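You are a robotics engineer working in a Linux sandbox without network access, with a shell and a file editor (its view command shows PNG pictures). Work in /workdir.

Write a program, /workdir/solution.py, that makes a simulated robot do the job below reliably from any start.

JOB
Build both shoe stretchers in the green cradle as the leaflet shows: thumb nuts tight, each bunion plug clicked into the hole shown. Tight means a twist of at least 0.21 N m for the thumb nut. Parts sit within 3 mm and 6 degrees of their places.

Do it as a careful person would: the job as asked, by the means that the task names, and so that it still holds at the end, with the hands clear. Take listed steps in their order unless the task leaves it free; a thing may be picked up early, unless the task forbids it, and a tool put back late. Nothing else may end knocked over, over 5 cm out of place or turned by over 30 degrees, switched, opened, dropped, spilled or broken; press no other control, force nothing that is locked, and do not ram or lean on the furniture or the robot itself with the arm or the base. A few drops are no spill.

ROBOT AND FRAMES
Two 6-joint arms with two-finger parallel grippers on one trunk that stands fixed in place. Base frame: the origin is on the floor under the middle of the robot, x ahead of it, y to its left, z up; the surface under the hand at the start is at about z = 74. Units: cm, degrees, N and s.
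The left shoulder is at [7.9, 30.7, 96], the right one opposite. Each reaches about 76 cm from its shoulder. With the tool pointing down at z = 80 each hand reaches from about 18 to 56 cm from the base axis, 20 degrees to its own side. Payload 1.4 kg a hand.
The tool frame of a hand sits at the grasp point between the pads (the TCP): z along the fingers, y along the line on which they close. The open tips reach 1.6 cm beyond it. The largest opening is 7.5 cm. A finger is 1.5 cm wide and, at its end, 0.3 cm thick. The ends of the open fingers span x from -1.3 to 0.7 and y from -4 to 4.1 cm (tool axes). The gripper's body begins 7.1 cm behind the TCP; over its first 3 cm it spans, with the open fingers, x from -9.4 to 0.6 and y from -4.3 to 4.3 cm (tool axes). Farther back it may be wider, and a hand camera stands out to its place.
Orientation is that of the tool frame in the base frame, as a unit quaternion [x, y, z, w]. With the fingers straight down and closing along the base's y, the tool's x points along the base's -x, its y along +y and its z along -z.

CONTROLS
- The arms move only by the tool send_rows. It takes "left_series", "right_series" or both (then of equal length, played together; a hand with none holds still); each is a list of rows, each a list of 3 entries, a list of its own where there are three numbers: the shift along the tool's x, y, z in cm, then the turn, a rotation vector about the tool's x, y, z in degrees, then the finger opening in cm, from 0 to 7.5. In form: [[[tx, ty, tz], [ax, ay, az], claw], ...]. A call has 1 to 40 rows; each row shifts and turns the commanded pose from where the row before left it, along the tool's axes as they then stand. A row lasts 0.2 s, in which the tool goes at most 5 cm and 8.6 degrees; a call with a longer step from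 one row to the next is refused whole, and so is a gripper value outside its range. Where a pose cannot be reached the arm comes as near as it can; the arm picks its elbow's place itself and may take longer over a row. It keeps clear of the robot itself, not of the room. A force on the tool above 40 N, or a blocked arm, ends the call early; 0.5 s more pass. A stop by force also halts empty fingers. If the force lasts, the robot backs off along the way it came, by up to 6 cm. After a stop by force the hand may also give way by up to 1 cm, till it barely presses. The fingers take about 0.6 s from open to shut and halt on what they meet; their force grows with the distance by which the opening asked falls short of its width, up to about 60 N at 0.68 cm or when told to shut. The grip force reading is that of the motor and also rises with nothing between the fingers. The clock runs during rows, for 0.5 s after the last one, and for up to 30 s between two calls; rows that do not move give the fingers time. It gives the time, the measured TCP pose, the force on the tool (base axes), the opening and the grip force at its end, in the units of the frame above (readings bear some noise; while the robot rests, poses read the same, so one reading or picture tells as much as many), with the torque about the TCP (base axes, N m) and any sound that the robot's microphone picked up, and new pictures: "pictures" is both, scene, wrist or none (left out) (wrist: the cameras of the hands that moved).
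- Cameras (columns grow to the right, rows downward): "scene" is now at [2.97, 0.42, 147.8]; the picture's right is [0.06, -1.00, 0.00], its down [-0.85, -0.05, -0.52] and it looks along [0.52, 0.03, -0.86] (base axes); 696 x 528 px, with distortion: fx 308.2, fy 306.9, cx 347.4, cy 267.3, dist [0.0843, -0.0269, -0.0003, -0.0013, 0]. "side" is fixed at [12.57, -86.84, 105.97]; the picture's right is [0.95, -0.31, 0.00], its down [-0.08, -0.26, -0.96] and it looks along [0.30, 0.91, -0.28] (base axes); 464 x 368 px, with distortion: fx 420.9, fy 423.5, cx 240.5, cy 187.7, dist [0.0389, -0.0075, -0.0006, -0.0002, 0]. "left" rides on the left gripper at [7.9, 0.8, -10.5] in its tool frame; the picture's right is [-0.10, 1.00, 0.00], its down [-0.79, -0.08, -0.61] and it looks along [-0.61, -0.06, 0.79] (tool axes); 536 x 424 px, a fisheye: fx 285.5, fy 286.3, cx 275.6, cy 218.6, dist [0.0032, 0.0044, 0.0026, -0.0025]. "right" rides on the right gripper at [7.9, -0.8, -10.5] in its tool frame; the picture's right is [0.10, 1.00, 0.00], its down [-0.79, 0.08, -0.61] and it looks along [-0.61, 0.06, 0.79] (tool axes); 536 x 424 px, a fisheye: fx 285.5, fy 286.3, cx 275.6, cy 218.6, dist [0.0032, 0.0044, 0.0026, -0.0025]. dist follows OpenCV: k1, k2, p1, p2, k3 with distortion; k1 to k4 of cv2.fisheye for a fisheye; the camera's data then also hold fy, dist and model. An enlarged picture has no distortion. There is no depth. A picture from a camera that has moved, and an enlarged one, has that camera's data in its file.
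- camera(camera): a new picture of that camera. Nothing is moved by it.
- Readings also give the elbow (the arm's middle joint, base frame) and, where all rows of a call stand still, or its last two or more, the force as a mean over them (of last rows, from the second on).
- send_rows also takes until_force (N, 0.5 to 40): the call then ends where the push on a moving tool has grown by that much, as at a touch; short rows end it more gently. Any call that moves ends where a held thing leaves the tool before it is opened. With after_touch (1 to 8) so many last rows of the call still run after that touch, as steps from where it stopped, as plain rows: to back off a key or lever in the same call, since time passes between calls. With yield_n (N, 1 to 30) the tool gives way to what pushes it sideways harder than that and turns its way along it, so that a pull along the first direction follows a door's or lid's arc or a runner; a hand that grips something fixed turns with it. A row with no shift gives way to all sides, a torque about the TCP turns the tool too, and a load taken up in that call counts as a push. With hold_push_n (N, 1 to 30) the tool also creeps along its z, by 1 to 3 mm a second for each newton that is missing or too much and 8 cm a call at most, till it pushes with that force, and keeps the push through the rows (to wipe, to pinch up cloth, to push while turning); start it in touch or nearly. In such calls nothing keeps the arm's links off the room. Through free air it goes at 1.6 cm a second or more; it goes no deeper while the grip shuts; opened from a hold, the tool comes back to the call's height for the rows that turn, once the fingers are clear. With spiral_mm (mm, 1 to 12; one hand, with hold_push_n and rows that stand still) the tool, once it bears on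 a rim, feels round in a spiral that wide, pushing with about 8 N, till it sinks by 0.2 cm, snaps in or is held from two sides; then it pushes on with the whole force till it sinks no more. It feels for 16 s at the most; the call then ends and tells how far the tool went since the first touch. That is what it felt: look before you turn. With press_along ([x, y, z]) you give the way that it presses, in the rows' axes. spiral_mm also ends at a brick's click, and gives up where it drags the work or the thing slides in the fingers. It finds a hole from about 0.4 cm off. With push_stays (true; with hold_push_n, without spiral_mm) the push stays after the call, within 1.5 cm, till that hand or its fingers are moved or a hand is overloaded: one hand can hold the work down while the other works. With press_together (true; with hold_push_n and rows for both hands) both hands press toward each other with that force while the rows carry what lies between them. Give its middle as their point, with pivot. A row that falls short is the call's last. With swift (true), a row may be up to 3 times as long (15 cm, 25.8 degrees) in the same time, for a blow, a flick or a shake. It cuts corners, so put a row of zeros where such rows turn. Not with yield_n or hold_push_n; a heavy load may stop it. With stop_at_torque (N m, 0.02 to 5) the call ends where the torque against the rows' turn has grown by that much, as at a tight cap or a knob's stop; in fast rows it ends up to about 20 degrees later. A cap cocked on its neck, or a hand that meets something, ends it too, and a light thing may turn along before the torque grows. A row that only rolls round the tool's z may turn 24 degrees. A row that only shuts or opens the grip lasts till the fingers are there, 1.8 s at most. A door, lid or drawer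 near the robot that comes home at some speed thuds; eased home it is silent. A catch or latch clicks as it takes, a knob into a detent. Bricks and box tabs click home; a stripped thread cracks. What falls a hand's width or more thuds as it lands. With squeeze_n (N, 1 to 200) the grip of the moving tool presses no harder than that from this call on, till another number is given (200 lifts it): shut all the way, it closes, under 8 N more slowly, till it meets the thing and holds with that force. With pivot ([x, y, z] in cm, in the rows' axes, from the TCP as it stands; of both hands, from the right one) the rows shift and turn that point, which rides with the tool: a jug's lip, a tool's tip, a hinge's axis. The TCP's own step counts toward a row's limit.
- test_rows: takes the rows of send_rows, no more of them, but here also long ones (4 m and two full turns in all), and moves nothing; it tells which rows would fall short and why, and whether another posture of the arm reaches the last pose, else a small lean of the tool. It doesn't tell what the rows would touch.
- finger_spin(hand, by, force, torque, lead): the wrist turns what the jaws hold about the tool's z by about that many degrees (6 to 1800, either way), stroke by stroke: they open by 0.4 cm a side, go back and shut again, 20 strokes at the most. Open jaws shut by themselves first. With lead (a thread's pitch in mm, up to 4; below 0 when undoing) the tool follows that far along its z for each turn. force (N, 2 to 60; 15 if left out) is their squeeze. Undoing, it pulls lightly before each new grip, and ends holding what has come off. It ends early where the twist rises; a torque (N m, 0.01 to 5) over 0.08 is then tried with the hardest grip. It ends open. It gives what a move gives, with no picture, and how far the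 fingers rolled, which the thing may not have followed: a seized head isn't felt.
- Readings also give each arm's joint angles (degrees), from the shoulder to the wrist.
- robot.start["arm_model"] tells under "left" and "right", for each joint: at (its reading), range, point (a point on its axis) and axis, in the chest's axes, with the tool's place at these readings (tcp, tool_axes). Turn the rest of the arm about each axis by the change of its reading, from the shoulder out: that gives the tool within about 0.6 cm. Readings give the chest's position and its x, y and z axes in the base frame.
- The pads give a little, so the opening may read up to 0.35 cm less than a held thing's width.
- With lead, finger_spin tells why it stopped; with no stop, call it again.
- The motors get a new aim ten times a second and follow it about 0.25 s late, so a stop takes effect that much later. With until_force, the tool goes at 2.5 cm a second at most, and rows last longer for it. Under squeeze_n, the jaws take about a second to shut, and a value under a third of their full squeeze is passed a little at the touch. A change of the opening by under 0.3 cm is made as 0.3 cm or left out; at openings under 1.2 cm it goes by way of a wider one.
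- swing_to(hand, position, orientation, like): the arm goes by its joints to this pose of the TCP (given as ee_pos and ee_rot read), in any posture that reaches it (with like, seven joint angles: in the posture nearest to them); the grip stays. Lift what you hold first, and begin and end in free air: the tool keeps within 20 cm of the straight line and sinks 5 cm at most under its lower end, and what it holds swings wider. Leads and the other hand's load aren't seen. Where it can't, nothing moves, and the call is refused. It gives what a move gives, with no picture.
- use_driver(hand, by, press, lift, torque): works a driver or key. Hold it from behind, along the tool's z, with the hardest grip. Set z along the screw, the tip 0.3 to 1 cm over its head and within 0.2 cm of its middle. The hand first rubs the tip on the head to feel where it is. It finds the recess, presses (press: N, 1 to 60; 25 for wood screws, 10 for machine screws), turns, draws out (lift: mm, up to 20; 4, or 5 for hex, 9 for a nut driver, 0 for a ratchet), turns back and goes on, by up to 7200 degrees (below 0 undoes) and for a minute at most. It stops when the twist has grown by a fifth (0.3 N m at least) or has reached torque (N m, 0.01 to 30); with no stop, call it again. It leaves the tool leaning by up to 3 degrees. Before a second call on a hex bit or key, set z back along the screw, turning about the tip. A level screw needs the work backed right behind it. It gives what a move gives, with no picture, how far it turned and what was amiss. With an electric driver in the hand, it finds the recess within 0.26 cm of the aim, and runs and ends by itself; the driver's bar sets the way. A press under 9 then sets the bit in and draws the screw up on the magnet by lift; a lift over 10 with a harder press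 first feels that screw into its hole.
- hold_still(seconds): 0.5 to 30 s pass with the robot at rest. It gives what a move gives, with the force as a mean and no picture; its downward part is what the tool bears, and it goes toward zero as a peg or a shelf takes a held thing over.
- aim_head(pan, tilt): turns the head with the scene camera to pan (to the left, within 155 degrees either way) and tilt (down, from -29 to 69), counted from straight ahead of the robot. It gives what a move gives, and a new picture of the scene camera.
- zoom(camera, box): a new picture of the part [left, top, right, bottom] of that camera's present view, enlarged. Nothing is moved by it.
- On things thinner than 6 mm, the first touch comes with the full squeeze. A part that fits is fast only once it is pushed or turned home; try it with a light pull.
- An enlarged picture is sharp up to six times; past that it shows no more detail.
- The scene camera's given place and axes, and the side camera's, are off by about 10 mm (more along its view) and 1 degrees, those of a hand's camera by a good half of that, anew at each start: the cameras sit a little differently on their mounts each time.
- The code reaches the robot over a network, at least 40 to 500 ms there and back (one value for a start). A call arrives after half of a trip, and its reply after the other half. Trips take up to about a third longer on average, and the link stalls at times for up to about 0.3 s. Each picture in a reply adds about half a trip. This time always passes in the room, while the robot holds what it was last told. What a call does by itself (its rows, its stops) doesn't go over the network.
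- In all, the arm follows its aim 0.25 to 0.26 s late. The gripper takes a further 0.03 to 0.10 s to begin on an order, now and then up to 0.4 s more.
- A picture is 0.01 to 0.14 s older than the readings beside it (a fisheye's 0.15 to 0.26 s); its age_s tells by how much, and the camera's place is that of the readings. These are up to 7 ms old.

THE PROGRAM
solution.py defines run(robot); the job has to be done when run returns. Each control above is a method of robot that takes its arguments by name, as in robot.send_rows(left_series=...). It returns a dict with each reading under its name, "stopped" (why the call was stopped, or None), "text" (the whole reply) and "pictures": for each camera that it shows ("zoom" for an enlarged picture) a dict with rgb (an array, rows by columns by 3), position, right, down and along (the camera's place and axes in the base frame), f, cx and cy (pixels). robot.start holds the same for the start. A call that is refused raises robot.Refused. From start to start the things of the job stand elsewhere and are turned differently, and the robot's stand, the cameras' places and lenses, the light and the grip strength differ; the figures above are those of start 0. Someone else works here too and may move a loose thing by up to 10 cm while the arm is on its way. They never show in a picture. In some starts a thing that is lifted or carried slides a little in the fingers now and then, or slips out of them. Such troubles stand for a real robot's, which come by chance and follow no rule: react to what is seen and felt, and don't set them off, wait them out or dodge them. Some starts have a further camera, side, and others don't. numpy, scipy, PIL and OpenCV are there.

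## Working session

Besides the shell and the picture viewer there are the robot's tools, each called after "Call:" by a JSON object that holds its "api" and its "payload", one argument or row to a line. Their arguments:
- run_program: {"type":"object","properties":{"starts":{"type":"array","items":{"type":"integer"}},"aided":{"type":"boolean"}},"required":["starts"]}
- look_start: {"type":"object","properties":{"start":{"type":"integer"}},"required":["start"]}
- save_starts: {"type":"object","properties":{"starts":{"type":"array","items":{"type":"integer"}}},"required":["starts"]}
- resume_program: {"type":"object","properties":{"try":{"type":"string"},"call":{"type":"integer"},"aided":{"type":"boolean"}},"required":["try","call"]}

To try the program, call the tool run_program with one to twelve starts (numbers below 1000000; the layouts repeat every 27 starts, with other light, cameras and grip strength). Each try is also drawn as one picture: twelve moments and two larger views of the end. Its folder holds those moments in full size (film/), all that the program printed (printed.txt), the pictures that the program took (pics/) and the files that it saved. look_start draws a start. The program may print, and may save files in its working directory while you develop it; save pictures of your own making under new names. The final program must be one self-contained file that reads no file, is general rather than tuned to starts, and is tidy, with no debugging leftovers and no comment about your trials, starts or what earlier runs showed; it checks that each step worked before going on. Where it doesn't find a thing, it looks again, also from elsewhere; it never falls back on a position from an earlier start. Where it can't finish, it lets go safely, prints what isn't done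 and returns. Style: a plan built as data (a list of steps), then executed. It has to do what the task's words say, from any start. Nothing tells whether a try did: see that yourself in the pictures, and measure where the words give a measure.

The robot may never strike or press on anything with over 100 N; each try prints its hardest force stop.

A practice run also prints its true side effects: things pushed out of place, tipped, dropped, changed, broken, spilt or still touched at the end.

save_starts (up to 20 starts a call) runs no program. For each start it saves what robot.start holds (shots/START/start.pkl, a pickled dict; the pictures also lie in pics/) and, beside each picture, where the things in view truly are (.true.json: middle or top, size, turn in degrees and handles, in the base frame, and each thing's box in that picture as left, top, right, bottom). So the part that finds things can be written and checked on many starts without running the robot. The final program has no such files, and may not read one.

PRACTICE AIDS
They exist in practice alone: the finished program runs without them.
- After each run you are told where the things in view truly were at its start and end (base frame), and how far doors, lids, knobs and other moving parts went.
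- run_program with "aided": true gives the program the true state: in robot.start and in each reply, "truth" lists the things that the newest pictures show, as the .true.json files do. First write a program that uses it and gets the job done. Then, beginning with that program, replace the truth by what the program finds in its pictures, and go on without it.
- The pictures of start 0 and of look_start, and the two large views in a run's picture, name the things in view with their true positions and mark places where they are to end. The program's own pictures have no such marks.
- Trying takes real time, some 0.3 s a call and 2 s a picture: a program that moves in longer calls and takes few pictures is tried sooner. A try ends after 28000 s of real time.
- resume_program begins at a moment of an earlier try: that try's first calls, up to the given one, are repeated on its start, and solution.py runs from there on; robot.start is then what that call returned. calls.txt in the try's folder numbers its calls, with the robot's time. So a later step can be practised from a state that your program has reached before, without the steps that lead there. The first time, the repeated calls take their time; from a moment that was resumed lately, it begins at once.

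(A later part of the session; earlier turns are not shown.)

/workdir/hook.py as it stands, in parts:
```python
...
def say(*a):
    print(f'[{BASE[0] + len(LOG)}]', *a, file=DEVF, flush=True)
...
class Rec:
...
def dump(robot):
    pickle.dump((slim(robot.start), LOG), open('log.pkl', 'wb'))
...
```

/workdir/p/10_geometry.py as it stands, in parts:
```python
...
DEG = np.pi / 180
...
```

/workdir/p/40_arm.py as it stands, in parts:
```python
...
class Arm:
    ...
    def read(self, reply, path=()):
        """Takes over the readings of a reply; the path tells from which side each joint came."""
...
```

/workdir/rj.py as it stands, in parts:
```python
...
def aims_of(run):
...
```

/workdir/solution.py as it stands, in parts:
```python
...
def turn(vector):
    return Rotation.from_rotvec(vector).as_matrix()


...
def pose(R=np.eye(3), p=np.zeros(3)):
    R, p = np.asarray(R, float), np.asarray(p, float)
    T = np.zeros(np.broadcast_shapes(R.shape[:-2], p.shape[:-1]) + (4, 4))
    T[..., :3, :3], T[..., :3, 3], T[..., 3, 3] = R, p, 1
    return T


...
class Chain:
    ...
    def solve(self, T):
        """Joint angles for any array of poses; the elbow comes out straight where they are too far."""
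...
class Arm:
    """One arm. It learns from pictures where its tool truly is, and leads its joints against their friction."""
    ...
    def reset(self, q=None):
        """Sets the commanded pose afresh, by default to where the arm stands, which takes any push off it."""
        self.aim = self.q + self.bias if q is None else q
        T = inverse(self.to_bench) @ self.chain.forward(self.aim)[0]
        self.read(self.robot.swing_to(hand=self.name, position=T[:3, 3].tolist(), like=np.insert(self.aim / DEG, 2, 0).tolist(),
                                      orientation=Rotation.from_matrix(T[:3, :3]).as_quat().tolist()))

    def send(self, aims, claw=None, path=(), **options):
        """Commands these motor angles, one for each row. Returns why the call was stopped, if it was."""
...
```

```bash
    if views: keep(f'{now():04d}x', np.hstack([cv2.resize(overlay(v, [part], 1.5), (400, 400)) for v in views]))
    return views
@wrap(Builder, 'pick')
def _(f, self, part, leg):
    g = part.kind.grips[leg.grip]; lean = lambda T: round(np.arccos(-(T @ g.tool)[2, 2]) / DEG)
    say('pick', describe(part), leg.arm.name, 'final' if leg.final else f'STAGE {leg.goal[:3, 3]}', f'price {leg.price:.1f} lean', lean(leg.start), lean(leg.goal), 'mid', g.middle)
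    f(self, part, leg); say('picked width', leg.arm.width, 'vs plan', tw(between(inverse(g.tool), part.in_hand)))
@wrap(Builder, 'insert')
def _(f, self, step, arm, planned):
    CUR.update(step=step, insert=True)
    try: return f(self, step, arm, planned)
    finally: CUR['insert'] = False
@wrap(Builder, 'let_go')
def _(f, self, arm):
    part = arm.held; v = f(self, arm); say('let go', describe(part), np.array(self.offsets(CUR['step'], part))); return v
@wrap(Arm, 'settle')
def _(f, self, T, seats, height, **k):
    n = now(); r = f(self, T, seats, height, **k)
    say('  settle', now() - n, 'moves; seats', (apply(self.tool(), seats) - apply(T, seats)).ravel(), 'bend', round((self.q[2] - self.chain.zero[2]) / DEG)); return r
for _n in ('sink', 'push', 'seek'):
    @wrap(Arm, _n)
    def _(f, self, *a, _n=_n):
        b = self.tool(); r = f(self, *a); say('  ' + _n.upper(), np.round(a[0], 2), '->', r, tw(between(b, self.tool())), self.reply[self.name + '_ft_force']); return r
SHARED = {**{k.name: k for k in [SPINDLE, *TOES.values(), *HEELS.values(), NUT, SMALL_PLUG, LARGE_PLUG]}}
SHARED.update({n + '/s': k.shape for n, k in list(SHARED.items())}); SHARED.update(bench=BENCH, leaflet=LEAFLET, palm=PALM, f1=FINGERS[1], f2=FINGERS[-1])
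CLASSES = {c.__name__: c for c in (Builder, Arm, Chain, View, Body, Part, Scene, Relief, Grip, Step)}
def save_state(b):
    ids = {id(v): n for n, v in {**SHARED, **CLASSES}.items()}; ids[id(b.robot)] = 'robot'; ids[id(b.scene.ground)] = 'ground'
    def flat(o, memo):
        if id(o) in ids: return ('@', ids[id(o)])
        if type(o).__name__ in ('Grip', 'Step'): return ('N', type(o).__name__, [flat(x, memo) for x in o])
        if type(o).__name__ in CLASSES:
            if id(o) not in memo:
                memo[id(o)] = None; memo[id(o)] = (type(o).__name__, {k: flat(v, memo) for k, v in o.__dict__.items() if k not in ('tones',)})
            return ('O', id(o))
        if isinstance(o, dict): return ('D', [(flat(k, memo), flat(v, memo)) for k, v in o.items() if k not in ('pictures', 'truth')])
        if isinstance(o, (list, tuple, set)): return ('L', type(o).__name__, [flat(x, memo) for x in o])
        return ('V', o)
    memo = {}; top = flat(b, memo); os.makedirs('st', exist_ok=True)
    pickle.dump((top, memo, now()), open(f'st/{now()}.pkl', 'wb'))
def load_state(path, robot):
    top, memo, n = pickle.load(open(path, 'rb')); BASE[0] = n
    shared = {**SHARED, **CLASSES, 'robot': robot, 'ground': Relief(pieces_of(Body(BENCH, np.eye(4))))}
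    objs = {i: CLASSES[c].__new__(CLASSES[c]) for i, (c, d) in memo.items()}
    def up(x):
        if x[0] == '@': return shared[x[1]]
        if x[0] == 'N': return CLASSES[x[1]](*map(up, x[2]))
        if x[0] == 'O': return objs[x[1]]
        if x[0] == 'D': return {up(k): up(v) for k, v in x[1]}
        if x[0] == 'L': return dict(list=list, tuple=tuple, set=set)[x[1]](map(up, x[2]))
        return x[1]
    for i, (c, d) in memo.items(): objs[i].__dict__.update({k: up(v) for k, v in d.items()})
    return up(top)
@wrap(Builder, 'do')
def _(f, self, step):
    if step.name in self.done: return f(self, step)
    CUR['step'] = step; say('=====', step.name, 'clock', self.arms[0].reply['clock']); save_state(self); return f(self, step)
E
cat > e6.py <<'E'
def run(robot):
    robot = Rec(robot)
    try:
        steps = leaflet_steps(); b = Builder(robot, steps); b.survey()
        for step in steps[:8]: b.do(step)
        save_state(b); say('END')
    except Exception:
        say(traceback.format_exc()); print(traceback.format_exc()[-300:])
    dump(robot)
E
cat p/[0-9]*.py hook.py e6.py > solution.py; cd /tmp && python3 -c "exec(open('/workdir/solution.py').read()); print(len(SMALL_PLUG.grips),len(NUT.grips))"
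```

```text
576 432
```

Call:
{"api": "run_program", "payload": {
  "starts": [0]
}}

```text
start 0: the program ran to its end; ended at 302 s after 217 calls; force stops 0; side effects: none; picture: runs/016_start0/film.png
truly, at the start (base frame, cm): stretcher spindle middle [50.0, 23.0, 78.1], turned 0.0 degrees; left beech toe half middle [58.1, 38.9, 76.7], turned 0.0 degrees; right beech toe half middle [58.1, 31.2, 76.7], turned 0.0 degrees; beech heel block middle [37.1, 31.6, 76.3], turned 113.0 degrees; stretcher spindle middle [50.0, -14.0, 78.1], turned 0.0 degrees; left cedar toe half middle [58.1, -22.1, 76.7], turned 0.0 degrees; right cedar toe half middle [58.1, -29.8, 76.7], turned 0.0 degrees; cedar heel block middle [44.9, -28.2, 76.3], turned 180.0 degrees; thumb nut middle [57.6, 47.8, 75.8], turned -92.0 degrees; thumb nut middle [31.5, -32.1, 75.0], turned -165.0 degrees; small bunion plug middle [70.6, 27.5, 75.1], turned -8.0 degrees; small bunion plug middle [37.9, 46.9, 75.7], turned -17.0 degrees; small bunion plug middle [46.7, -40.8, 74.8], turned -131.0 degrees; small bunion plug middle [35.6, -41.0, 74.8], turned -109.0 degrees; large bunion plug middle [41.3, 41.4, 76.0], turned -60.0 degrees; large bunion plug middle [37.2, -34.3, 76.0], turned 93.0 degrees
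truly, at the end (base frame, cm): stretcher spindle middle [49.0, 10.7, 79.5], turned 0.0 degrees; left beech toe half middle [59.2, 13.3, 78.7], turned 0.0 degrees; right beech toe half middle [59.2, 8.2, 78.7], turned 0.0 degrees; beech heel block middle [37.1, 31.6, 76.3], turned 113.0 degrees; stretcher spindle middle [48.9, -1.7, 79.5], turned 0.0 degrees; left cedar toe half middle [59.1, 0.8, 78.7], turned 0.0 degrees; right cedar toe half middle [58.1, -29.9, 76.7], turned 0.0 degrees; cedar heel block middle [44.9, -28.2, 76.3], turned 180.0 degrees; thumb nut middle [57.6, 47.8, 75.8], turned -92.0 degrees; thumb nut middle [31.5, -32.1, 75.0], turned -165.0 degrees; small bunion plug middle [70.6, 27.5, 75.1], turned -8.0 degrees; small bunion plug middle [37.9, 46.9, 75.7], turned -17.0 degrees; small bunion plug middle [46.7, -40.8, 74.8], turned -131.0 degrees; small bunion plug middle [35.6, -41.0, 74.8], turned -109.0 degrees; large bunion plug middle [41.3, 41.4, 76.0], turned -60.0 degrees; large bunion plug middle [37.2, -34.3, 76.0], turned 93.0 degrees
art, step.kind.alike(self.goal(step)), self.scene.relief(part), barred=part.barred)
  File "solution.py", line 1232, in plan
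    raise Trouble(f'neither hand can {"place" if np.isfinite(first).any() else "get at"} the {kind.name}')
<run_path>.Trouble: neither hand can place the right cedar toe half
```

```bash
cd /workdir; cut -c1-200 runs/016_start0/dev.txt | head -150
```

```text
[9]   look l corr [ 0.03  1.7  -0.88  2.55  3.56  1.14] b 0.70/1014 
[11]   look l corr [ 0.64 -0.15  0.52  0.21  0.12  0.61] b 0.77/727 
[13]   look l corr [-0.16 -0.14 -0.28 -0.59  0.85 -0.45] b 0.77/475 
[16]   look r corr [ 0.74  0.49 -0.84 -2.21  1.1   2.86] b 0.72/1357 
[18]   look r corr [-0.01  0.04  0.15  0.53 -0.08 -0.19] b 0.79/717 
[20]   look r corr [ 0.3   0.34  0.   -0.45 -0.15 -0.12] b 0.69/688 
[20] survey 57 s; origin [50.34  5.7  74.87]
[20]    small bunion p [19.95 22.86 -0.05] tilt  52.0 yaw -155.9 m 0.00 n 0
[20]    small bunion p [-12.45  42.65   0.81] tilt  52.1 yaw -116.4 m 0.00 n 0
[20]    thumb nut      [ 7.06 43.11  0.98] tilt   4.6 yaw   99.6 m 0.00 n 0
[20]    spindle        [-0.49 18.44  3.18] tilt   0.1 yaw    0.0 m 0.00 n 0
[20]    large bunion p [-9.21 36.97  0.97] tilt  39.0 yaw  -32.8 m 0.00 n 0
[20]    right beech to [ 7.72 26.61  1.68] tilt   0.1 yaw   -0.1 m 0.00 n 0
[20]    left beech toe [ 7.7  34.32  1.7 ] tilt   0.2 yaw    0.0 m 0.00 n 0
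[20]    beech heel blo [-13.35  27.     1.4 ] tilt   0.8 yaw  112.9 m 0.00 n 0
[20]    right cedar to [  7.65 -34.31   1.8 ] tilt   0.2 yaw    0.0 m 0.83 n 179
[20]    left cedar toe [  7.66 -26.6    1.79] tilt   0.1 yaw    0.1 m 0.82 n 214
[20]    cedar heel blo [ -5.51 -32.64   1.4 ] tilt   0.1 yaw  179.6 m 0.84 n 103
[20]    small bunion p [ -3.78 -45.24  -0.07] tilt  90.0 yaw -128.7 m 0.71 n 32
[20]    small bunion p [-14.82 -45.44  -0.07] tilt  90.0 yaw  160.1 m 0.71 n 30
[20]    thumb nut      [-18.9  -36.59   0.15] tilt  14.1 yaw  164.0 m 0.84 n 41
[20]    spindle        [ -0.51 -18.47   3.17] tilt   0.1 yaw   -0.1 m 0.56 n 241
[20]    large bunion p [-13.17 -38.86   0.97] tilt  39.0 yaw  127.4 m 0.82 n 26
[20]    large bunion p [ -9.83 -26.3    0.97] tilt  38.9 yaw  153.7 m 0.79 n 26
[20] ===== beech spindle clock 49.2
[20] pick spindle        [-0.49 18.44  3.18] tilt   0.1 yaw    0.0 m 0.00 n 0 left final price 0.3 lean 10 10 mid [-1.    0.    1.36]
[23]   look l corr [ 0.21 -0.05  0.08  0.2  -0.06 -0.07] b 0.72/764 
[25]   look l corr [-0.01  0.1  -0.02  0.06  0.12  0.05] b 0.73/657 
[27]   look l corr [ 0.02 -0.06  0.01  0.06 -0.1  -0.16] b 0.73/519 
[31]   look l corr [ 0.01  0.18  0.   -0.04  0.01  0.13] b 0.72/745 held m 0.54/268 vs grasp [ 0.03  0.03 -0.11 -0.01  0.13 -0.15]
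[31] picked width 0.73 vs plan [ 0.09  0.03  0.02 -0.01  0.33 -0.15]
[33]   look l corr [-0.15 -0.01 -0.12  0.4   0.04 -0.02] b 0.69/527 held m 0.56/265 vs grasp [ 0.09  0.   -0.07  0.21  0.48 -0.09] miss [-0.73  0.11  1.64  0.57  1.39 -0.29]
[35]   look l corr [-0.    0.05 -0.01  0.13  0.05  0.23] b 0.69/516 held m 0.55/268 vs grasp [ 0.1   0.01 -0.07 -0.    0.68 -0.07] miss [-0.08  0.32  0.83  0.57  0.48  0.34]
[42]   settle 7 moves; seats [ 0.02 -0.01  0.18  0.02  0.    0.12] bend 60
[43]   look l corr [-0.02  0.05 -0.03  0.    0.02  0.  ] b 0.68/523 held m 0.57/268 vs grasp [ 0.1   0.02 -0.08 -0.35  0.83 -0.07] miss [-0.01  0.06  0.68 -0.53  0.38  0.12]
[45]   settle 2 moves; seats [ 0.1  -0.11  0.33  0.1  -0.05  0.3 ] bend 60
[46]   SINK 1.07 -> None [-0.04  0.17 -0.42  0.3   0.25  0.38] [-0.4, -0.3, 1.7]
[47]   look l corr [-0.06 -0.07  0.03 -0.    0.04 -0.12] b 0.68/521 held m 0.57/267 vs grasp [ 0.09  0.03 -0.09 -0.78  0.65  0.06] miss [-0.    0.06  0.48 -0.13  0.21  0.43]
[49]   look l corr [ 0.   -0.04  0.01  0.   -0.03 -0.02] b 0.68/533 held m 0.55/264 vs grasp [ 0.1   0.02 -0.08 -0.63  0.73  0.1 ] miss [-0.07  0.06  1.38 -0.26  0.44  0.39]
[51]   look l corr [ 0.02  0.13 -0.03  0.08  0.01  0.08] b 0.70/513 held m 0.56/267 vs grasp [ 0.1   0.03 -0.08 -0.71  0.73  0.03] miss [ 0.3   0.15  1.1   0.01 -0.57 -0.04]
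[52]   settle 1 moves; seats [ 0.17 -0.08  0.32  0.16 -0.04  0.41] bend 61
[53]   look l corr [-0.   -0.03 -0.01  0.05 -0.04  0.01] b 0.69/557 held m 0.55/272 vs grasp [ 0.11  0.03 -0.07 -0.8   1.11  0.09] miss [ 0.16 -0.09  0.9  -0.54 -0.    0.11]
[53]   settle 0 moves; seats [ 0.16 -0.11  0.35  0.16 -0.08  0.35] bend 61
[54]   SINK 1.1 -> None [-0.11 -0.21 -0.13 -0.01  0.12 -0.23] [-4.7, 3.0, 2.3]
[55]   look l corr [ 0.1   0.18  0.07  0.06 -0.07  0.23] b 0.68/589 held m 0.54/272 vs grasp [ 0.11  0.02 -0.09 -0.75  1.37  0.09] miss [ 0.14 -0.13  0.84 -0.54  0.3   0.08]
[57]   look l corr [ 0.02  0.06 -0.02  0.02  0.01  0.09] b 0.68/549 held m 0.55/272 vs grasp [ 0.12  0.02 -0.08 -0.75  1.44  0.08] miss [-0.06 -0.1   1.74 -0.48  0.88  0.08]
[59]   look l corr [ 0.04  0.01  0.02  0.02 -0.07  0.01] b 0.68/584 held m 0.56/268 vs grasp [ 0.11  0.03 -0.08 -0.84  1.41  0.1 ] miss [ 0.06 -0.15  0.9  -0.04 -0.29 -0.04]
[61]   settle 2 moves; seats [ 0.06 -0.06  0.19  0.06 -0.07  0.31] bend 62
[62]   look l corr [-0.06 -0.01 -0.02  0.04  0.06 -0.01] b 0.67/560 held m 0.56/268 vs grasp [ 0.11  0.02 -0.07 -0.91  1.45  0.16] miss [ 0.01 -0.09  0.77  0.53 -0.31 -0.09]
[67]   settle 5 moves; seats [ 0.13 -0.05  0.3   0.13 -0.06  0.53] bend 62
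[68]   SINK 1.17 -> None [-0.16  0.07 -0.77  0.42  0.4   0.2 ] [-5.1, 2.2, -1.5]
[69]   look l corr [-0.    0.02 -0.02 -0.02  0.03  0.06] b 0.68/548 held m 0.58/271 vs grasp [ 0.1   0.02 -0.07 -0.68  1.52  0.02] miss [-0.04  0.06  0.17  0.98 -0.29  0.33]
[70]   PUSH 4 -> False [-0.03 -0.   -0.11  0.1   0.21 -0.04] [-6.7, 3.1, -0.1]
[73]   look l corr [ 0.01 -0.04  0.08 -0.06 -0.09 -0.02] b 0.68/662 
[73] let go spindle        [-1.48  6.23  4.59] tilt   0.5 yaw    0.1 m 0.54 n 322 [0.08 0.06]
[73] ===== cedar spindle clock 120.8
[73] pick spindle        [ -0.47 -18.53   3.21] tilt   0.5 yaw    0.2 m 0.57 n 221 right final price 1.0 lean 30 30 mid [-1.    0.    1.36]
[76]   look r corr [ 0.28  0.15  0.03 -0.03  0.06  0.07] b 0.72/548 
[78]   look r corr [ 0.02 -0.05  0.02 -0.05  0.04 -0.06] b 0.72/450 
[80]   look r corr [ 0.02  0.01  0.04  0.12 -0.02  0.08] b 0.70/340 
[84]   look r corr [ 0.08 -0.16  0.05 -0.07 -0.07 -0.22] b 0.71/504 held m 0.54/459 vs grasp [ 0.08 -0.01 -0.   -0.03  0.01 -0.03]
[84] picked width 0.74 vs plan [ 0.14 -0.01  0.03 -0.03 -0.09 -0.03]
[86]   look r corr [ 0.01  0.   -0.01 -0.12  0.09  0.25] b 0.74/331 held m 0.53/460 vs grasp [ 0.12 -0.03 -0.02  0.29  0.36 -0.33] miss [-0.61 -0.18  1.83 -1.02  1.92  0.45]
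[88]   look r corr [ 0.03 -0.03 -0.03  0.07 -0.03 -0.05] b 0.73/286 held m 0.55/462 vs grasp [ 0.09 -0.03 -0.01  0.64  0.33 -0.35] miss [-0.25 -0.45  0.73 -0.76  0.84 -0.34]
[95]   settle 7 moves; seats [0.04 0.03 0.11 0.04 0.04 0.04] bend 68
[96]   look r corr [ 0.05 -0.14  0.01  0.03 -0.11  0.12] b 0.69/327 held m 0.50/458 vs grasp [ 0.09  0.01 -0.03 -0.25  0.35 -0.01] miss [ 0.09 -0.06  0.66  1.88  0.17  0.33]
[97]   settle 1 moves; seats [0.1  0.02 0.25 0.1  0.05 0.53] bend 68
[98]   SINK 1.14 -> None [-0.26  0.09 -0.79 -0.6   0.32 -0.07] [-4.5, -4.2, -1.3]
[99]   look r corr [ 0.11 -0.18  0.01 -0.03 -0.05 -0.17] b 0.62/321 held m 0.48/458 vs grasp [ 0.09  0.01 -0.02 -0.04  0.48 -0.25] miss [-0.06 -0.08  0.15 -0.22 -0.59 -0.04]
[100]   PUSH 4 -> False [-0.02 -0.01 -0.12 -0.1   0.15 -0.  ] [-4.9, -4.6, -0.5]
[103]   look r corr [-0.07  0.1   0.05  0.02 -0.05  0.13] b 0.66/433 
[103] let go spindle        [-1.6  -6.27  4.55] tilt   0.2 yaw   -0.0 m 0.53 n 375 [0.11 0.04]
[103] ===== left beech toe half clock 125.5
[103] pick left beech toe [ 7.61 34.36  1.8 ] tilt   0.8 yaw    0.4 m 0.00 n 0 left final price 1.8 lean 30 30 mid [ 0.   -0.01  1.3 ]
[106]   look l corr [-0.07  0.06  0.02  0.12 -0.24  0.24] b 0.78/422 
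[108]   look l corr [ 0.01 -0.12  0.02  0.02 -0.04 -0.03] b 0.61/522 
[110]   look l corr [ 0.05 -0.04  0.    0.01 -0.03 -0.08] b 0.54/548 
[114]   look l corr [-0.02  0.1   0.04 -0.   -0.11  0.16] b 0.77/398 held m 0.63/366 vs grasp [-0.01 -0.02 -0.11 -0.07 -0.32 -0.22]
[114] picked width 3.58 vs plan [ 0.26 -0.02 -0.   -0.07  0.05 -0.22]
[116]   look l corr [-0.09 -0.02 -0.02  0.08 -0.01 -0.08] b 0.69/385 held m 0.70/366 vs grasp [ 0.   -0.01 -0.09 -0.1  -0.25 -0.3 ] miss [-0.3   0.04  4.86  0.63  0.76  0.38]
[118]   look l corr [-0.06 -0.1   0.01  0.04 -0.02 -0.11] b 0.75/384 held m 0.71/367 vs grasp [-0.   -0.01 -0.08 -0.05 -0.24 -0.28] miss [-0.13 -0.05  3.86  0.31  0.55 -0.43]
[122]   settle 4 moves; seats [ 0.14 -0.03  0.51  0.14 -0.02  0.53] bend 56
[123]   look l corr [ 0.03  0.01  0.05  0.02 -0.11  0.01] b 0.74/393 held m 0.74/366 vs grasp [-0.   -0.01 -0.1  -0.16 -0.29 -0.21] miss [ 0.17  0.    3.88 -0.2  -0.55  0.19]
[124]   settle 1 moves; seats [ 0.12 -0.05  0.42  0.12 -0.05  0.44] bend 55
[125]   SINK 1.18 -> None [-0.15  0.17 -1.03  0.28  0.83  0.1 ] [-5.8, 1.4, -0.7]
[126]   look l corr [-0.04 -0.08 -0.04  0.05  0.07 -0.09] b 0.77/379 held m 0.72/365 vs grasp [-0.   -0.01 -0.09 -0.11 -0.26 -0.25] miss [-0.07  0.03  2.65  0.19  0.64  0.17]
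[128]   PUSH 4 -> False [-0.01  0.01 -0.07 -0.03 -0.01 -0.12] [-3.8, 1.4, 2.9]
[131]   look l corr [-0.03 -0.13  0.03 -0.02 -0.11 -0.15] b 0.67/435 
[131] let go left beech toe [8.64 8.82 3.8 ] tilt   0.3 yaw   -0.6 m 0.81 n 288 [0.02 0.08]
[131] ===== right beech toe half clock 198.0
[131] pick right beech to [ 7.6  26.53  1.78] tilt   0.3 yaw    0.2 m 0.50 n 70 left final price 5.9 lean 30 30 mid [1.2  0.01 1.3 ]
[133]   look l corr [ 0.02 -0.03  0.04  0.07 -0.02  0.14] b 0.76/399 
[135]   look l corr [ 0.01  0.05 -0.03 -0.02  0.04  0.01] b 0.53/473 
[137]   look l corr [ 0.04  0.03  0.02 -0.07 -0.07 -0.01] b 0.43/501 
[140]   look l corr [ 0.02  0.05  0.03  0.03 -0.08  0.1 ] b 0.76/374 held m 0.61/364 vs grasp [-0.01 -0.05 -0.01  0.09 -0.08 -0.  ]
[140] picked width 3.58 vs plan [-0.03 -0.05  0.07  0.09  0.05 -0.  ]
[142]   look l corr [-0.1   0.07 -0.07  0.12  0.12 -0.12] b 0.77/299 held m 0.76/365 vs grasp [-0.01 -0.05 -0.01  0.26 -0.   -0.1 ] miss [-0.36 -0.15  5.02  0.01  0.6  -0.3 ]
[144]   look l corr [-0.07 -0.04 -0.06  0.05 -0.02 -0.13] b 0.74/305 held m 0.77/368 vs grasp [ 0.01 -0.05 -0.04  0.27  0.76  0.02] miss [-0.19  0.01  3.23 -0.    1.01 -0.39]
[150]   settle 6 moves; seats [ 0.11 -0.05  0.42  0.11 -0.08  0.39] bend 41
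[151]   look l corr [ 0.02  0.05  0.04 -0.01 -0.05  0.05] b 0.68/298 held m 0.77/368 vs grasp [ 0.   -0.05 -0.04  0.27  0.76  0.05] miss [ 0.14  0.    3.73 -0.5   0.38 -0.26]
[152]   settle 1 moves; seats [ 0.14 -0.04  0.46  0.14 -0.05  0.43] bend 41
[153]   SINK 1.19 -> None [-0.06  0.06 -0.72 -0.01  0.39  0.37] [-0.1, -0.4, 1.5]
[154]   look l corr [-0.03 -0.01 -0.01  0.03  0.02 -0.07] b 0.74/305 held m 0.77/368 vs grasp [ 0.   -0.05 -0.04  0.29  0.75  0.05] miss [ 0.05 -0.    3.01 -0.72  0.77  0.25]
[156]   PUSH 4 -> False [-0.    0.08 -0.36  0.5  -0.36 -0.22] [-1.5, 1.0, 1.0]
[159]   look l corr [ 0.03  0.14  0.02 -0.01 -0.02  0.14] b 0.77/343 
[159] let go right beech to [8.7  3.66 3.78] tilt   0.2 yaw   -0.3 m 0.84 n 245 [ 0.08 -0.01]
[159] ===== left cedar toe half clock 232.0
[159] pick left cedar toe [  7.68 -26.68   1.78] tilt   0.4 yaw   -0.3 m 0.00 n 0 right final price 6.7 lean 40 40 mid [ 0.   -0.01  1.3 ]
[162]   look r corr [-0.04  0.06 -0.06  0.04  0.15  0.06] b 0.51/526 
[164]   look r corr [-0.01  0.03 -0.01 -0.04 -0.01 -0.07] b 0.47/393 
[166]   look r corr [-0.03 -0.09 -0.06 -0.11  0.15 -0.1 ] b 0.47/240 
[170]   look r corr [ 0.05 -0.12  0.02 -0.01 -0.02 -0.15] b 0.50/498 held m 0.80/264 vs grasp [ 0.05  0.06  0.03 -0.57  0.4  -0.08]
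[170] picked width 3.58 vs plan [ 0.26  0.06  0.01 -0.57  0.83 -0.08]
[172]   look r corr [-0.05 -0.06  0.07  0.02  0.09  0.07] b 0.32/566 held m 0.78/264 vs grasp [ 0.06  0.07  0.02 -0.7   0.39 -0.13] miss [-0.39  0.03  5.1   0.1   0.55  0.18]
[174]   look r corr [ 0.07 -0.19 -0.02 -0.13  0.04 -0.16] b 0.28/611 held m 0.77/264 vs grasp [ 0.07  0.07  0.03 -0.68  0.5  -0.12] miss [-0.21  0.    3.44 -0.42  0.75  0.02]
[181]   settle 7 moves; seats [0.19 0.13 0.03 0.18 0.12 0.08] bend 36
[182]   look r corr [ 0.05 -0.09  0.03  0.02  0.   -0.1 ] b 0.30/528 held m 0.78/264 vs grasp [ 0.06  0.06  0.01 -0.66  0.5  -0.05] miss [ 0.23  0.03  3.37 -0.3  -0.56 -0.31]
[189]   settle 7 moves; seats [0.35 0.23 0.46 0.35 0.28 0.51] bend 34
[190]   SINK 1.23 -> None [ 0.04  0.   -0.58 -0.42  0.4   0.29] [8.7, 6.8, 2.7]
[191]   look r corr [-0.   -0.08 -0.03 -0.03  0.01  0.02] b 0.31/537 held m 0.78/264 vs grasp [ 0.07  0.07 -0.01 -0.62  1.26 -0.17] miss [ 0.35  0.17  3.16 -1.16  0.6   0.92]
[193]   look r corr [ 0.01 -0.07  0.   -0.05  0.08 -0.01] b 0.30/634 held m 0.77/264 vs grasp [ 0.07  0.07 -0.   -0.6   1.34 -0.18] miss [ 0.44  0.28  4.37 -1.09  0.63  1.16]
[195]   look r corr [ 0.03 -0.06  0.   -0.03 -0.06 -0.04] b 0.33/559 held m 0.77/264 vs grasp [ 0.07  0.07 -0.   -0.64  1.36 -0.17] miss [ 0.2   0.09  4.16  0.05 -0.56  0.39]
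[202]   settle 7 moves; seats [-0.11 -0.    0.29 -0.11  0.02  0.28] bend 39
[203]   look r corr [ 0.01 -0.02  0.01 -0.01  0.01 -0.  ] b 0.30/540 held m 0.76/265 vs grasp [ 0.06  0.07 -0.02 -0.62  1.15 -0.16] miss [-0.09 -0.01  3.61 -0.07 -0.04  0.27]
[210]   settle 7 moves; seats [ 0.01 -0.03 -0.02  0.01 -0.02 -0.  ] bend 39
[211]   SINK 0.74 -> None [-0.01  0.02 -0.82  0.03  0.28 -0.29] [-2.1, -0.8, -0.1]
[212]   look r corr [ 0.02  0.01  0.02  0.01  0.01 -0.01] b 0.28/497 held m 0.77/264 vs grasp [ 0.07  0.06 -0.02 -0.53  1.27 -0.24] miss [ 0.01  0.01  2.45 -0.4   0.23 -0.19]
[214]   PUSH 4 -> False [-0.02  0.02 -0.08  0.03  0.11  0.1 ] [-1.9, -1.8, 2.4]
[217]   look r corr [-0.05  0.1   0.09  0.08 -0.06  0.2 ] b 0.29/556 
[217] let go left cedar toe [ 8.52 -3.73  3.81] tilt   0.4 yaw   -0.1 m 0.77 n 274 [ 0.05 -0.  ]
[217] ===== right cedar toe half clock 237.4
[217] Traceback (most recent call last):
  File "solution.py", line 1768, in run
    for step in steps[:8]: b.do(step)
                           ~~~~^^^^^^
  File "solution.py", line 1680, in <lambda>
    f = getattr(cls, name); setattr(cls, name, lambda self, *a, **k: g(f, self, *a, **k))
                                                                     ~^^^^^^^^^^^^^^^^^^
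  File "solution.py", line 1763, in _
    CUR['step'] = step; say('=====', step.name, 'clock', self.arms[0].reply['clock']); save_state(self); return f(self, step)
                                                                                                                ~^^^^^^^^^^^^
  File "solution.py", line 1607, in do
    leg = self.leg(step, part)
  File "solution.py", line 1515, in leg
    return plan(self.arms, part, step.kind.alike(self.goal(step)), self.scene.relief(part), barred=part.barred)
  File "solution.py", line 1232, in plan
    raise Trouble(f'neither hand can {"place" if np.isfinite(first).any() else "get at"} the {kind.name}')
<run_path>.Trouble: neither hand can place the right cedar toe half
```

```bash
cd /workdir; cat > t6.py <<'E'
exec(open('rj.py').read())
O=aims_of(16)
for o in O:
    if (35<o['i']<=46 or 88<o['i']<=98 or 144<o['i']<=153 or 174<o['i']<=190 ) and len(o['path']):
        print(o['i'],len(o['path']),'daim',(o['aim']-o['a0'])/DEG,'dq',(o['q']-o['q0'])/DEG,'lead',(o['aim']-o['q'])/DEG)
E
python3 t6.py
```

```text
36 2 daim [ 0.00 -0.00  0.00 -0.73 -1.75 -1.31] dq [-0.12  0.05 -0.03 -0.25 -1.02 -0.81] lead [-0.18  0.15  0.36 -1.16 -0.52 -0.14]
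37 2 daim [ 0.00 -1.09  0.00 -0.27 -0.20  1.13] dq [-0.05 -0.11  0.03 -0.02 -0.06  0.46] lead [-0.13 -0.84  0.34 -1.41 -0.67  0.53]
38 2 daim [-0.00 -0.14  0.00 -0.27 -0.20  0.04] dq [ 0.03  0.01  0.27 -0.61 -0.34  0.14] lead [-0.15 -0.99  0.07 -1.06 -0.53  0.43]
39 2 daim [ 0.00 -0.29 -0.00  0.00  0.00  0.00] dq [ 0.02 -0.07  0.02 -0.03 -0.02  0.17] lead [-0.17 -1.21  0.05 -1.03 -0.52  0.27]
40 2 daim [ 0.00 -0.21 -0.00  0.00  1.06 -0.92] dq [-0.00 -0.20  0.51 -0.47  0.24 -0.18] lead [-0.17 -1.22 -0.47 -0.56  0.30 -0.48]
41 2 daim [ 0.00 -0.35  0.00 -0.00  0.00 -0.05] dq [ 0.01 -0.09  0.00  0.09  0.02  0.00] lead [-0.18 -1.48 -0.47 -0.65  0.29 -0.53]
42 2 daim [-0.00 -0.19 -0.00  0.00 -0.00 -0.12] dq [-0.07 -0.01 -0.02 -0.00 -0.07 -0.08] lead [-0.11 -1.67 -0.44 -0.65  0.36 -0.57]
44 2 daim [ 0.00 -0.19 -0.00 -0.76 -1.18  0.00] dq [ 0.04 -0.20 -0.01 -0.22 -0.43 -0.23] lead [-0.15 -1.65 -0.43 -1.19 -0.39 -0.34]
45 2 daim [-0.00 -0.09  0.00 -0.00  1.05  1.07] dq [-0.00 -0.03  0.01  0.02  0.31  0.52] lead [-0.15 -1.71 -0.44 -1.21  0.35  0.22]
46 7 daim [-0.00  3.25  0.00 -0.00  0.00  0.00] dq [ 0.03  0.68  0.10 -0.21  0.14  0.17] lead [-0.18  0.85 -0.55 -1.00  0.21  0.05]
89 2 daim [ 0.00  0.00 -0.00 -0.99 -2.01  0.00] dq [-0.25  0.05  0.06 -0.73 -1.09  0.08] lead [-0.07 -0.03  0.35 -1.69 -0.12  0.28]
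90 2 daim [ 0.00 -1.02  0.00 -0.41  0.00  0.00] dq [-0.05 -0.06  0.07 -0.71 -0.10  0.11] lead [-0.02 -1.00  0.28 -1.39 -0.01  0.18]
91 2 daim [ 0.00 -0.21  0.00  0.00  0.00 -0.84] dq [ 0.02 -0.03  0.59 -0.69 -0.14 -0.30] lead [-0.03 -1.18 -0.30 -0.70  0.12 -0.36]
92 2 daim [-0.00 -0.42 -0.00  0.00 -0.00 -0.15] dq [ 0.01 -0.01 -0.01  0.00 -0.00  0.00] lead [-0.04 -1.59 -0.30 -0.70  0.12 -0.51]
93 2 daim [ 0.00 -0.32  0.00 -0.00  0.00 -0.12] dq [ 0.08 -0.12 -0.01 -0.04  0.02 -0.14] lead [-0.12 -1.79 -0.28 -0.66  0.11 -0.50]
94 2 daim [ 0.00 -0.23 -0.00  0.00  0.94  0.00] dq [-0.08  0.01 -0.06  0.02  0.12  0.00] lead [-0.04 -2.02 -0.23 -0.68  0.93 -0.50]
95 2 daim [ 0.00 -0.24  0.00 -0.00  0.00  0.00] dq [-0.01 -0.03 -0.01  0.02  0.00 -0.01] lead [-0.03 -2.23 -0.22 -0.70  0.93 -0.49]
97 2 daim [ 1.30 -0.11 -0.00  0.00  1.68  1.24] dq [ 0.96 -0.25 -0.02  0.09  1.91  0.26] lead [ 0.31 -2.10 -0.20 -0.79  0.71  0.48]
98 7 daim [-0.00  3.34 -0.00  0.00 -0.00 -0.00] dq [ 0.23  1.09  0.09 -0.37  0.39  0.23] lead [ 0.07  0.16 -0.30 -0.42  0.32  0.26]
145 2 daim [ 0.00 -1.97  0.00 -0.76  0.16 -0.00] dq [-0.18 -0.20  0.09 -0.12  0.31  0.03] lead [-0.19 -1.55 -0.16 -0.75  0.28  0.17]
146 2 daim [-0.00 -0.30 -0.00 -0.24 -1.42  0.00] dq [ 0.01 -0.12 -0.51 -0.28 -0.80 -0.05] lead [-0.20 -1.73  0.35 -0.71 -0.34  0.22]
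147 2 daim [ 0.00 -0.03  0.00  1.18  1.12  0.00] dq [-0.02 -0.10  0.08  0.55  0.20  0.05] lead [-0.18 -1.66  0.27 -0.08  0.59  0.17]
148 2 daim [ 0.00  0.00 -0.00  0.00  0.24  0.85] dq [ 0.03 -0.06  0.03  0.32  0.73  0.79] lead [-0.20 -1.60  0.24 -0.39  0.10  0.23]
149 2 daim [-0.00  0.00 -0.00 -0.85 -1.19 -1.18] dq [-0.03 -0.01  0.03 -0.67 -0.80 -0.59] lead [-0.18 -1.59  0.21 -0.57 -0.30 -0.36]
150 2 daim [-0.00  0.00 -0.00  0.00  0.00 -0.53] dq [ 0.03 -0.04  0.07  0.09  0.03 -0.36] lead [-0.21 -1.55  0.15 -0.66 -0.33 -0.53]
152 2 daim [-0.00 -0.00  0.00 -0.00 -0.00  1.34] dq [-0.03 -0.01 -0.01 -0.02 -0.11  0.33] lead [-0.18 -1.55  0.16 -0.64 -0.22  0.48]
153 7 daim [ 0.00  3.17  0.00 -0.00  0.00  0.00] dq [ 0.07  0.83  0.33 -0.56  0.03  0.32] lead [-0.24  0.80 -0.17 -0.08 -0.25  0.16]
175 2 daim [ 0.00  0.00 -0.00 -0.46  0.33  0.00] dq [ 0.03  0.30 -0.02 -0.03  0.36 -0.23] lead [ 0.02  0.15  0.56 -1.39  0.63 -0.23]
176 2 daim [ 0.00 -0.00 -2.64 -0.00  0.00  0.00] dq [ 0.01  0.09 -0.88 -1.07  0.21 -0.03] lead [ 0.01  0.06 -1.20 -0.32  0.42 -0.20]
177 2 daim [-0.00 -2.31  3.00 -0.00  0.00 -0.40] dq [-0.10 -0.77  2.11 -0.23  0.03 -0.39] lead [ 0.11 -1.49 -0.31 -0.09  0.40 -0.20]
178 2 daim [-0.00 -0.33  0.00 -1.40 -0.00  1.24] dq [ 0.07 -0.10 -0.31 -0.27  0.10  0.89] lead [ 0.04 -1.71  0.00 -1.22  0.29  0.15]
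179 2 daim [ 0.00 -0.07 -0.00  0.00  0.00 -1.10] dq [-0.01 -0.41  0.09 -0.73  0.01 -0.65] lead [ 0.05 -1.37 -0.09 -0.49  0.28 -0.29]
180 2 daim [ 0.00  2.30  0.00  1.86  0.00  0.00] dq [ 0.04  0.42  0.11  1.20  0.05 -0.06] lead [ 0.01  0.51 -0.20  0.17  0.23 -0.23]
181 2 daim [-0.00  0.00 -0.00 -1.92 -0.00  0.91] dq [-0.03  0.36 -0.10 -1.06 -0.09  0.38] lead [ 0.04  0.15 -0.09 -0.68  0.31  0.30]
183 2 daim [ 0.00 -2.24 -0.00  1.75 -0.85  0.00] dq [ 0.03 -0.12 -0.11  1.38 -0.26  0.20] lead [ 0.02 -1.96  0.02 -0.31 -0.28  0.10]
184 2 daim [-0.00 -0.00 -1.99 -0.00  0.00 -0.00] dq [ 0.02 -0.45 -1.61  0.17 -0.07  0.03] lead [-0.00 -1.52 -0.37 -0.49 -0.21  0.06]
185 2 daim [ 0.00  2.89 -0.00  1.09  1.27  0.00] dq [-0.04  0.39  0.10  0.54  0.62 -0.03] lead [ 0.03  0.98 -0.47  0.06  0.44  0.09]
186 2 daim [-0.00  0.28  0.00 -0.00 -1.18 -0.83] dq [ 0.05  1.09 -0.29  0.30 -0.49 -0.46] lead [-0.02  0.18 -0.18 -0.24 -0.26 -0.27]
187 2 daim [-0.00 -2.65 -0.00  0.00 -0.00  1.02] dq [ 0.01 -0.99  0.49  0.05  0.02  0.57] lead [-0.03 -1.48 -0.67 -0.29 -0.27  0.18]
188 2 daim [ 0.00  2.28  0.00 -1.28  0.00 -1.16] dq [ 0.06  0.39 -0.19 -0.66 -0.13 -0.44] lead [-0.09  0.41 -0.48 -0.91 -0.15 -0.54]
189 2 daim [-0.00  0.00 -0.00  0.00 -0.00 -0.79] dq [-0.12 -0.01  0.10 -0.79 -0.17 -0.92] lead [ 0.03  0.42 -0.59 -0.12  0.02 -0.42]
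190 8 daim [ 0.00  1.20  0.00 -0.00  0.00  0.00] dq [-0.00  1.11 -1.02  0.38 -0.01 -0.29] lead [ 0.03  0.51  0.43 -0.50  0.03 -0.12]
```

```bash
cd /workdir; cat > e7.py <<'E'
def run(robot):
    robot = Rec(robot)
    try:
        a = Arm(robot, 'left'); rng = np.random.default_rng(1)
        T = pose(turn(-20 * DEG * Z) @ turn(-25 * DEG * Y) @ np.diag([-1., 1, -1]), (55, 12, 90))
        q0 = a.chain.solve(T); a.reset(q0); say('bend', (q0[2] - a.chain.zero[2]) / DEG)
        out = []
        for mode in ('rows', 'swing'):
            for j in (3, 2, 1):
                for d in (1.2, .3, .3, .3, .3, -1.5, -.3, -.3, -.3, -.3):
                    aim = a.aim + d * DEG * np.eye(6)[j] * (1.5 if j == 1 and abs(d) > 1 else 1); b = a.q
                    if mode == 'rows': a.send([aim, aim])
                    else: a.reset(aim)
                    c = a.q; a.send([a.aim] * 5)
                    say(mode, j + 1, d, 'dq', ((c - b) / DEG)[1:4], 'then', ((a.q - c) / DEG)[1:4], 'lead', ((a.aim - a.q) / DEG)[1:4])
    except Exception:
        say(traceback.format_exc()); print(traceback.format_exc()[-300:])
    dump(robot)
E
cat p/[0-9]*.py hook.py e7.py > solution.py
```

```text
(no output)
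```

Call:
{"api": "run_program", "payload": {
  "starts": [0]
}}

```text
start 0: the program ran to its end; ended at 153 s after 121 calls; force stops 0; side effects: none; picture: runs/017_start0/film.png
truly, at the start (base frame, cm): stretcher spindle middle [50.0, 23.0, 78.1], turned 0.0 degrees; left beech toe half middle [58.1, 38.9, 76.7], turned 0.0 degrees; right beech toe half middle [58.1, 31.2, 76.7], turned 0.0 degrees; beech heel block middle [37.1, 31.6, 76.3], turned 113.0 degrees; stretcher spindle middle [50.0, -14.0, 78.1], turned 0.0 degrees; left cedar toe half middle [58.1, -22.1, 76.7], turned 0.0 degrees; right cedar toe half middle [58.1, -29.8, 76.7], turned 0.0 degrees; cedar heel block middle [44.9, -28.2, 76.3], turned 180.0 degrees; thumb nut middle [57.6, 47.8, 75.8], turned -92.0 degrees; thumb nut middle [31.5, -32.1, 75.0], turned -165.0 degrees; small bunion plug middle [70.6, 27.5, 75.1], turned -8.0 degrees; small bunion plug middle [37.9, 46.9, 75.7], turned -17.0 degrees; small bunion plug middle [46.7, -40.8, 74.8], turned -131.0 degrees; small bunion plug middle [35.6, -41.0, 74.8], turned -109.0 degrees; large bunion plug middle [41.3, 41.4, 76.0], turned -60.0 degrees; large bunion plug middle [37.2, -34.3, 76.0], turned 93.0 degrees
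truly, at the end (base frame, cm): stretcher spindle middle [50.0, 23.0, 78.1], turned 0.0 degrees; left beech toe half middle [58.1, 38.9, 76.7], turned 0.0 degrees; right beech toe half middle [58.1, 31.2, 76.7], turned 0.0 degrees; beech heel block middle [37.1, 31.6, 76.3], turned 113.0 degrees; stretcher spindle middle [50.0, -14.0, 78.1], turned 0.0 degrees; left cedar toe half middle [58.1, -22.1, 76.7], turned 0.0 degrees; right cedar toe half middle [58.1, -29.8, 76.7], turned 0.0 degrees; cedar heel block middle [44.9, -28.2, 76.3], turned 180.0 degrees; thumb nut middle [57.6, 47.8, 75.8], turned -92.0 degrees; thumb nut middle [31.5, -32.1, 75.0], turned -165.0 degrees; small bunion plug middle [70.6, 27.5, 75.1], turned -8.0 degrees; small bunion plug middle [37.9, 46.9, 75.7], turned -17.0 degrees; small bunion plug middle [46.7, -40.8, 74.8], turned -131.0 degrees; small bunion plug middle [35.6, -41.0, 74.8], turned -109.0 degrees; large bunion plug middle [41.3, 41.4, 76.0], turned -60.0 degrees; large bunion plug middle [37.2, -34.3, 76.0], turned 93.0 degrees
```

```bash
cd /workdir; cut -c1-140 runs/017_start0/dev.txt
```

```text
[1] bend 46.593614708408865
[3] rows 4 1.2 dq [ 0.32 -1.59  1.68] then [ 0.02  0.01 -0.01] lead [ 0.61 -0.28  0.55]
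[5] rows 4 0.3 dq [-0.    0.32  0.12] then [-0.02  0.02  0.34] lead [ 0.63 -0.62  0.39]
[7] rows 4 0.3 dq [ 0.05 -0.14  0.08] then [ 0.01  0.   -0.  ] lead [ 0.57 -0.48  0.61]
[9] rows 4 0.3 dq [-0.01  0.02  0.4 ] then [-0.01 -0.01 -0.  ] lead [ 0.58 -0.49  0.51]
[11] rows 4 0.3 dq [ 0.03 -0.01  0.68] then [-0.   -0.01 -0.  ] lead [ 0.56 -0.47  0.13]
[13] rows 4 -1.5 dq [ 0.01  0.02 -1.09] then [-0.   -0.01 -0.  ] lead [ 0.55 -0.48 -0.28]
[15] rows 4 -0.3 dq [ 0.25 -0.49 -0.72] then [0.   0.01 0.01] lead [ 0.3  -0.    0.13]
[17] rows 4 -0.3 dq [-0.05  0.17 -0.11] then [ 0.   -0.01 -0.01] lead [ 0.35 -0.17 -0.05]
[19] rows 4 -0.3 dq [ 0.03 -0.09 -0.03] then [ 0.   -0.01 -0.01] lead [ 0.31 -0.07 -0.32]
[21] rows 4 -0.3 dq [ 0.19 -0.07 -0.81] then [-0.02 -0.01 -0.02] lead [ 0.15 -0.    0.21]
[23] rows 3 1.2 dq [0.05 0.57 0.3 ] then [-0.01  0.    0.01] lead [ 0.1   0.63 -0.1 ]
[25] rows 3 0.3 dq [ 0.07  1.14 -0.17] then [-0.02 -0.01 -0.03] lead [ 0.06 -0.2   0.11]
[27] rows 3 0.3 dq [ 0.02  0.3  -0.21] then [ 0.01  0.   -0.  ] lead [ 0.03 -0.2   0.32]
[29] rows 3 0.3 dq [-0.01  0.09  0.18] then [ 0.02 -0.    0.03] lead [0.02 0.01 0.11]
[31] rows 3 0.3 dq [-0.01  0.1  -0.02] then [-0.01  0.01  0.01] lead [0.04 0.2  0.13]
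[33] rows 3 -1.5 dq [-0.09 -0.73  0.07] then [ 0.01 -0.07  0.01] lead [ 0.11 -0.49  0.05]
[35] rows 3 -0.3 dq [-0.03 -0.32  0.12] then [ 0.   -0.01 -0.01] lead [ 0.13 -0.46 -0.06]
[37] rows 3 -0.3 dq [-0.05 -0.58  0.26] then [-0.   -0.01 -0.  ] lead [ 0.18 -0.18 -0.32]
[39] rows 3 -0.3 dq [ 0.04 -0.31  0.06] then [ 0.01 -0.01 -0.01] lead [ 0.14 -0.16 -0.37]
[41] rows 3 -0.3 dq [-0.01 -0.19 -0.11] then [-0.01  0.   -0.03] lead [ 0.16 -0.27 -0.23]
[43] rows 2 1.2 dq [ 1.38 -0.2  -0.06] then [ 0.03 -0.06  0.02] lead [ 0.54 -0.   -0.2 ]
[45] rows 2 0.3 dq [ 0.1  -0.13 -0.02] then [-0.03  0.1  -0.08] lead [ 0.78  0.03 -0.1 ]
[47] rows 2 0.3 dq [ 0.54  0.12 -0.02] then [ 0.01  0.   -0.01] lead [ 0.53 -0.09 -0.08]
[49] rows 2 0.3 dq [ 0.   -0.1  -0.11] then [ 0.09 -0.01  0.01] lead [0.73 0.02 0.03]
[51] rows 2 0.3 dq [0.47 0.07 0.08] then [ 0.01  0.   -0.  ] lead [ 0.56 -0.05 -0.05]
[53] rows 2 -1.5 dq [-0.28 -0.05  0.13] then [-0.03 -0.01  0.01] lead [-1.38  0.01 -0.19]
[55] rows 2 -0.3 dq [-0.7  -0.21  0.08] then [-0.05  0.03 -0.06] lead [-0.93  0.2  -0.21]
[57] rows 2 -0.3 dq [-0.09  0.13  0.08] then [-0.01 -0.01  0.  ] lead [-1.13  0.08 -0.29]
[59] rows 2 -0.3 dq [-0.22 -0.14  0.07] then [-0.01 -0.    0.  ] lead [-1.2   0.22 -0.37]
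[61] rows 2 -0.3 dq [-0.6 -0.  -0. ] then [ 0.01 -0.01 -0.01] lead [-0.91  0.23 -0.36]
[63] swing 4 1.2 dq [-0.07  0.14  0.43] then [-0.04  0.    0.13] lead [-0.8   0.09  0.28]
[65] swing 4 0.3 dq [-0.    0.06  0.35] then [-0.01 -0.02  0.07] lead [-0.78  0.05  0.16]
[67] swing 4 0.3 dq [-0.04  0.05  0.05] then [0. 0. 0.] lead [-0.74 -0.    0.42]
[69] swing 4 0.3 dq [-0.04  0.07  0.48] then [-0.01 -0.    0.  ] lead [-0.69 -0.06  0.23]
[71] swing 4 0.3 dq [-0.07  0.13  0.03] then [0.01 0.02 0.  ] lead [-0.63 -0.21  0.51]
[73] swing 4 -1.5 dq [-0.04  0.08 -0.29] then [ 0.02 -0.07  0.03] lead [-0.61 -0.21 -0.73]
[75] swing 4 -0.3 dq [-0.02 -0.18 -0.38] then [ 0.   -0.08 -0.  ] lead [-0.59  0.05 -0.64]
[77] swing 4 -0.3 dq [-0.01 -0.09 -0.77] then [-0.    0.02  0.01] lead [-0.59  0.12 -0.18]
[79] swing 4 -0.3 dq [-0.02  0.07 -0.03] then [-0.04  0.03 -0.  ] lead [-0.53  0.02 -0.45]
[81] swing 4 -0.3 dq [ 0.06 -0.01 -0.31] then [-0.05  0.05 -0.05] lead [-0.54 -0.02 -0.38]
[83] swing 3 1.2 dq [ 0.04  1.17 -0.58] then [ 0.02 -0.02  0.05] lead [-0.6   0.03  0.14]
[85] swing 3 0.3 dq [-0.06  0.12  0.19] then [-0.  0.  0.] lead [-0.54  0.21 -0.04]
[87] swing 3 0.3 dq [ 0.06  0.4  -0.18] then [ 0.01  0.   -0.  ] lead [-0.6   0.11  0.14]
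[89] swing 3 0.3 dq [-0.02  0.21  0.13] then [-0.01 -0.    0.  ] lead [-0.57  0.21  0.01]
[91] swing 3 0.3 dq [ 0.03  0.09 -0.02] then [-0.  0.  0.] lead [-0.6   0.41  0.03]
[93] swing 3 -1.5 dq [-0.14 -0.6  -0.08] then [-0.01 -0.01  0.  ] lead [-0.46 -0.48  0.1 ]
[95] swing 3 -0.3 dq [ 0.03 -0.12 -0.03] then [-0.06  0.01 -0.02] lead [-0.42 -0.68  0.16]
[97] swing 3 -0.3 dq [-0.03 -0.79  0.14] then [-0.01 -0.    0.  ] lead [-0.39 -0.19  0.01]
[99] swing 3 -0.3 dq [ 0.02 -0.46 -0.16] then [-0.02  0.07 -0.03] lead [-0.4 -0.1  0.2]
[101] swing 3 -0.3 dq [-0.02  0.08 -0.03] then [-0.02 -0.01  0.01] lead [-0.35 -0.47  0.22]
[103] swing 2 1.2 dq [ 0.31  0.1  -0.19] then [ 0.   -0.01 -0.01] lead [ 1.14 -0.57  0.41]
[105] swing 2 0.3 dq [ 0.5  -0.01 -0.01] then [0. 0. 0.] lead [ 0.93 -0.56  0.42]
[107] swing 2 0.3 dq [ 0.44 -0.1   0.23] then [ 0.01 -0.01 -0.01] lead [ 0.79 -0.45  0.2 ]
[109] swing 2 0.3 dq [ 0.08 -0.09 -0.16] then [0.3  0.08 0.23] lead [ 0.71 -0.44  0.13]
[111] swing 2 0.3 dq [ 0.03 -0.07 -0.12] then [0.01 0.   0.03] lead [ 0.97 -0.37  0.22]
[113] swing 2 -1.5 dq [-0.1  -0.5   0.36] then [-0.04 -0.    0.03] lead [-1.14  0.13 -0.16]
[115] swing 2 -0.3 dq [-0.08  0.11 -0.01] then [-0.12 -0.11  0.1 ] lead [-1.25  0.13 -0.25]
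[117] swing 2 -0.3 dq [-0.32  0.    0.03] then [ 0.   -0.01 -0.01] lead [-1.23  0.13 -0.28]
[119] swing 2 -0.3 dq [-0.41 -0.01 -0.03] then [-0.   -0.01 -0.  ] lead [-1.12  0.15 -0.25]
[121] swing 2 -0.3 dq [-0.26 -0.08  0.01] then [0. 0. 0.] lead [-1.16  0.22 -0.27]
```

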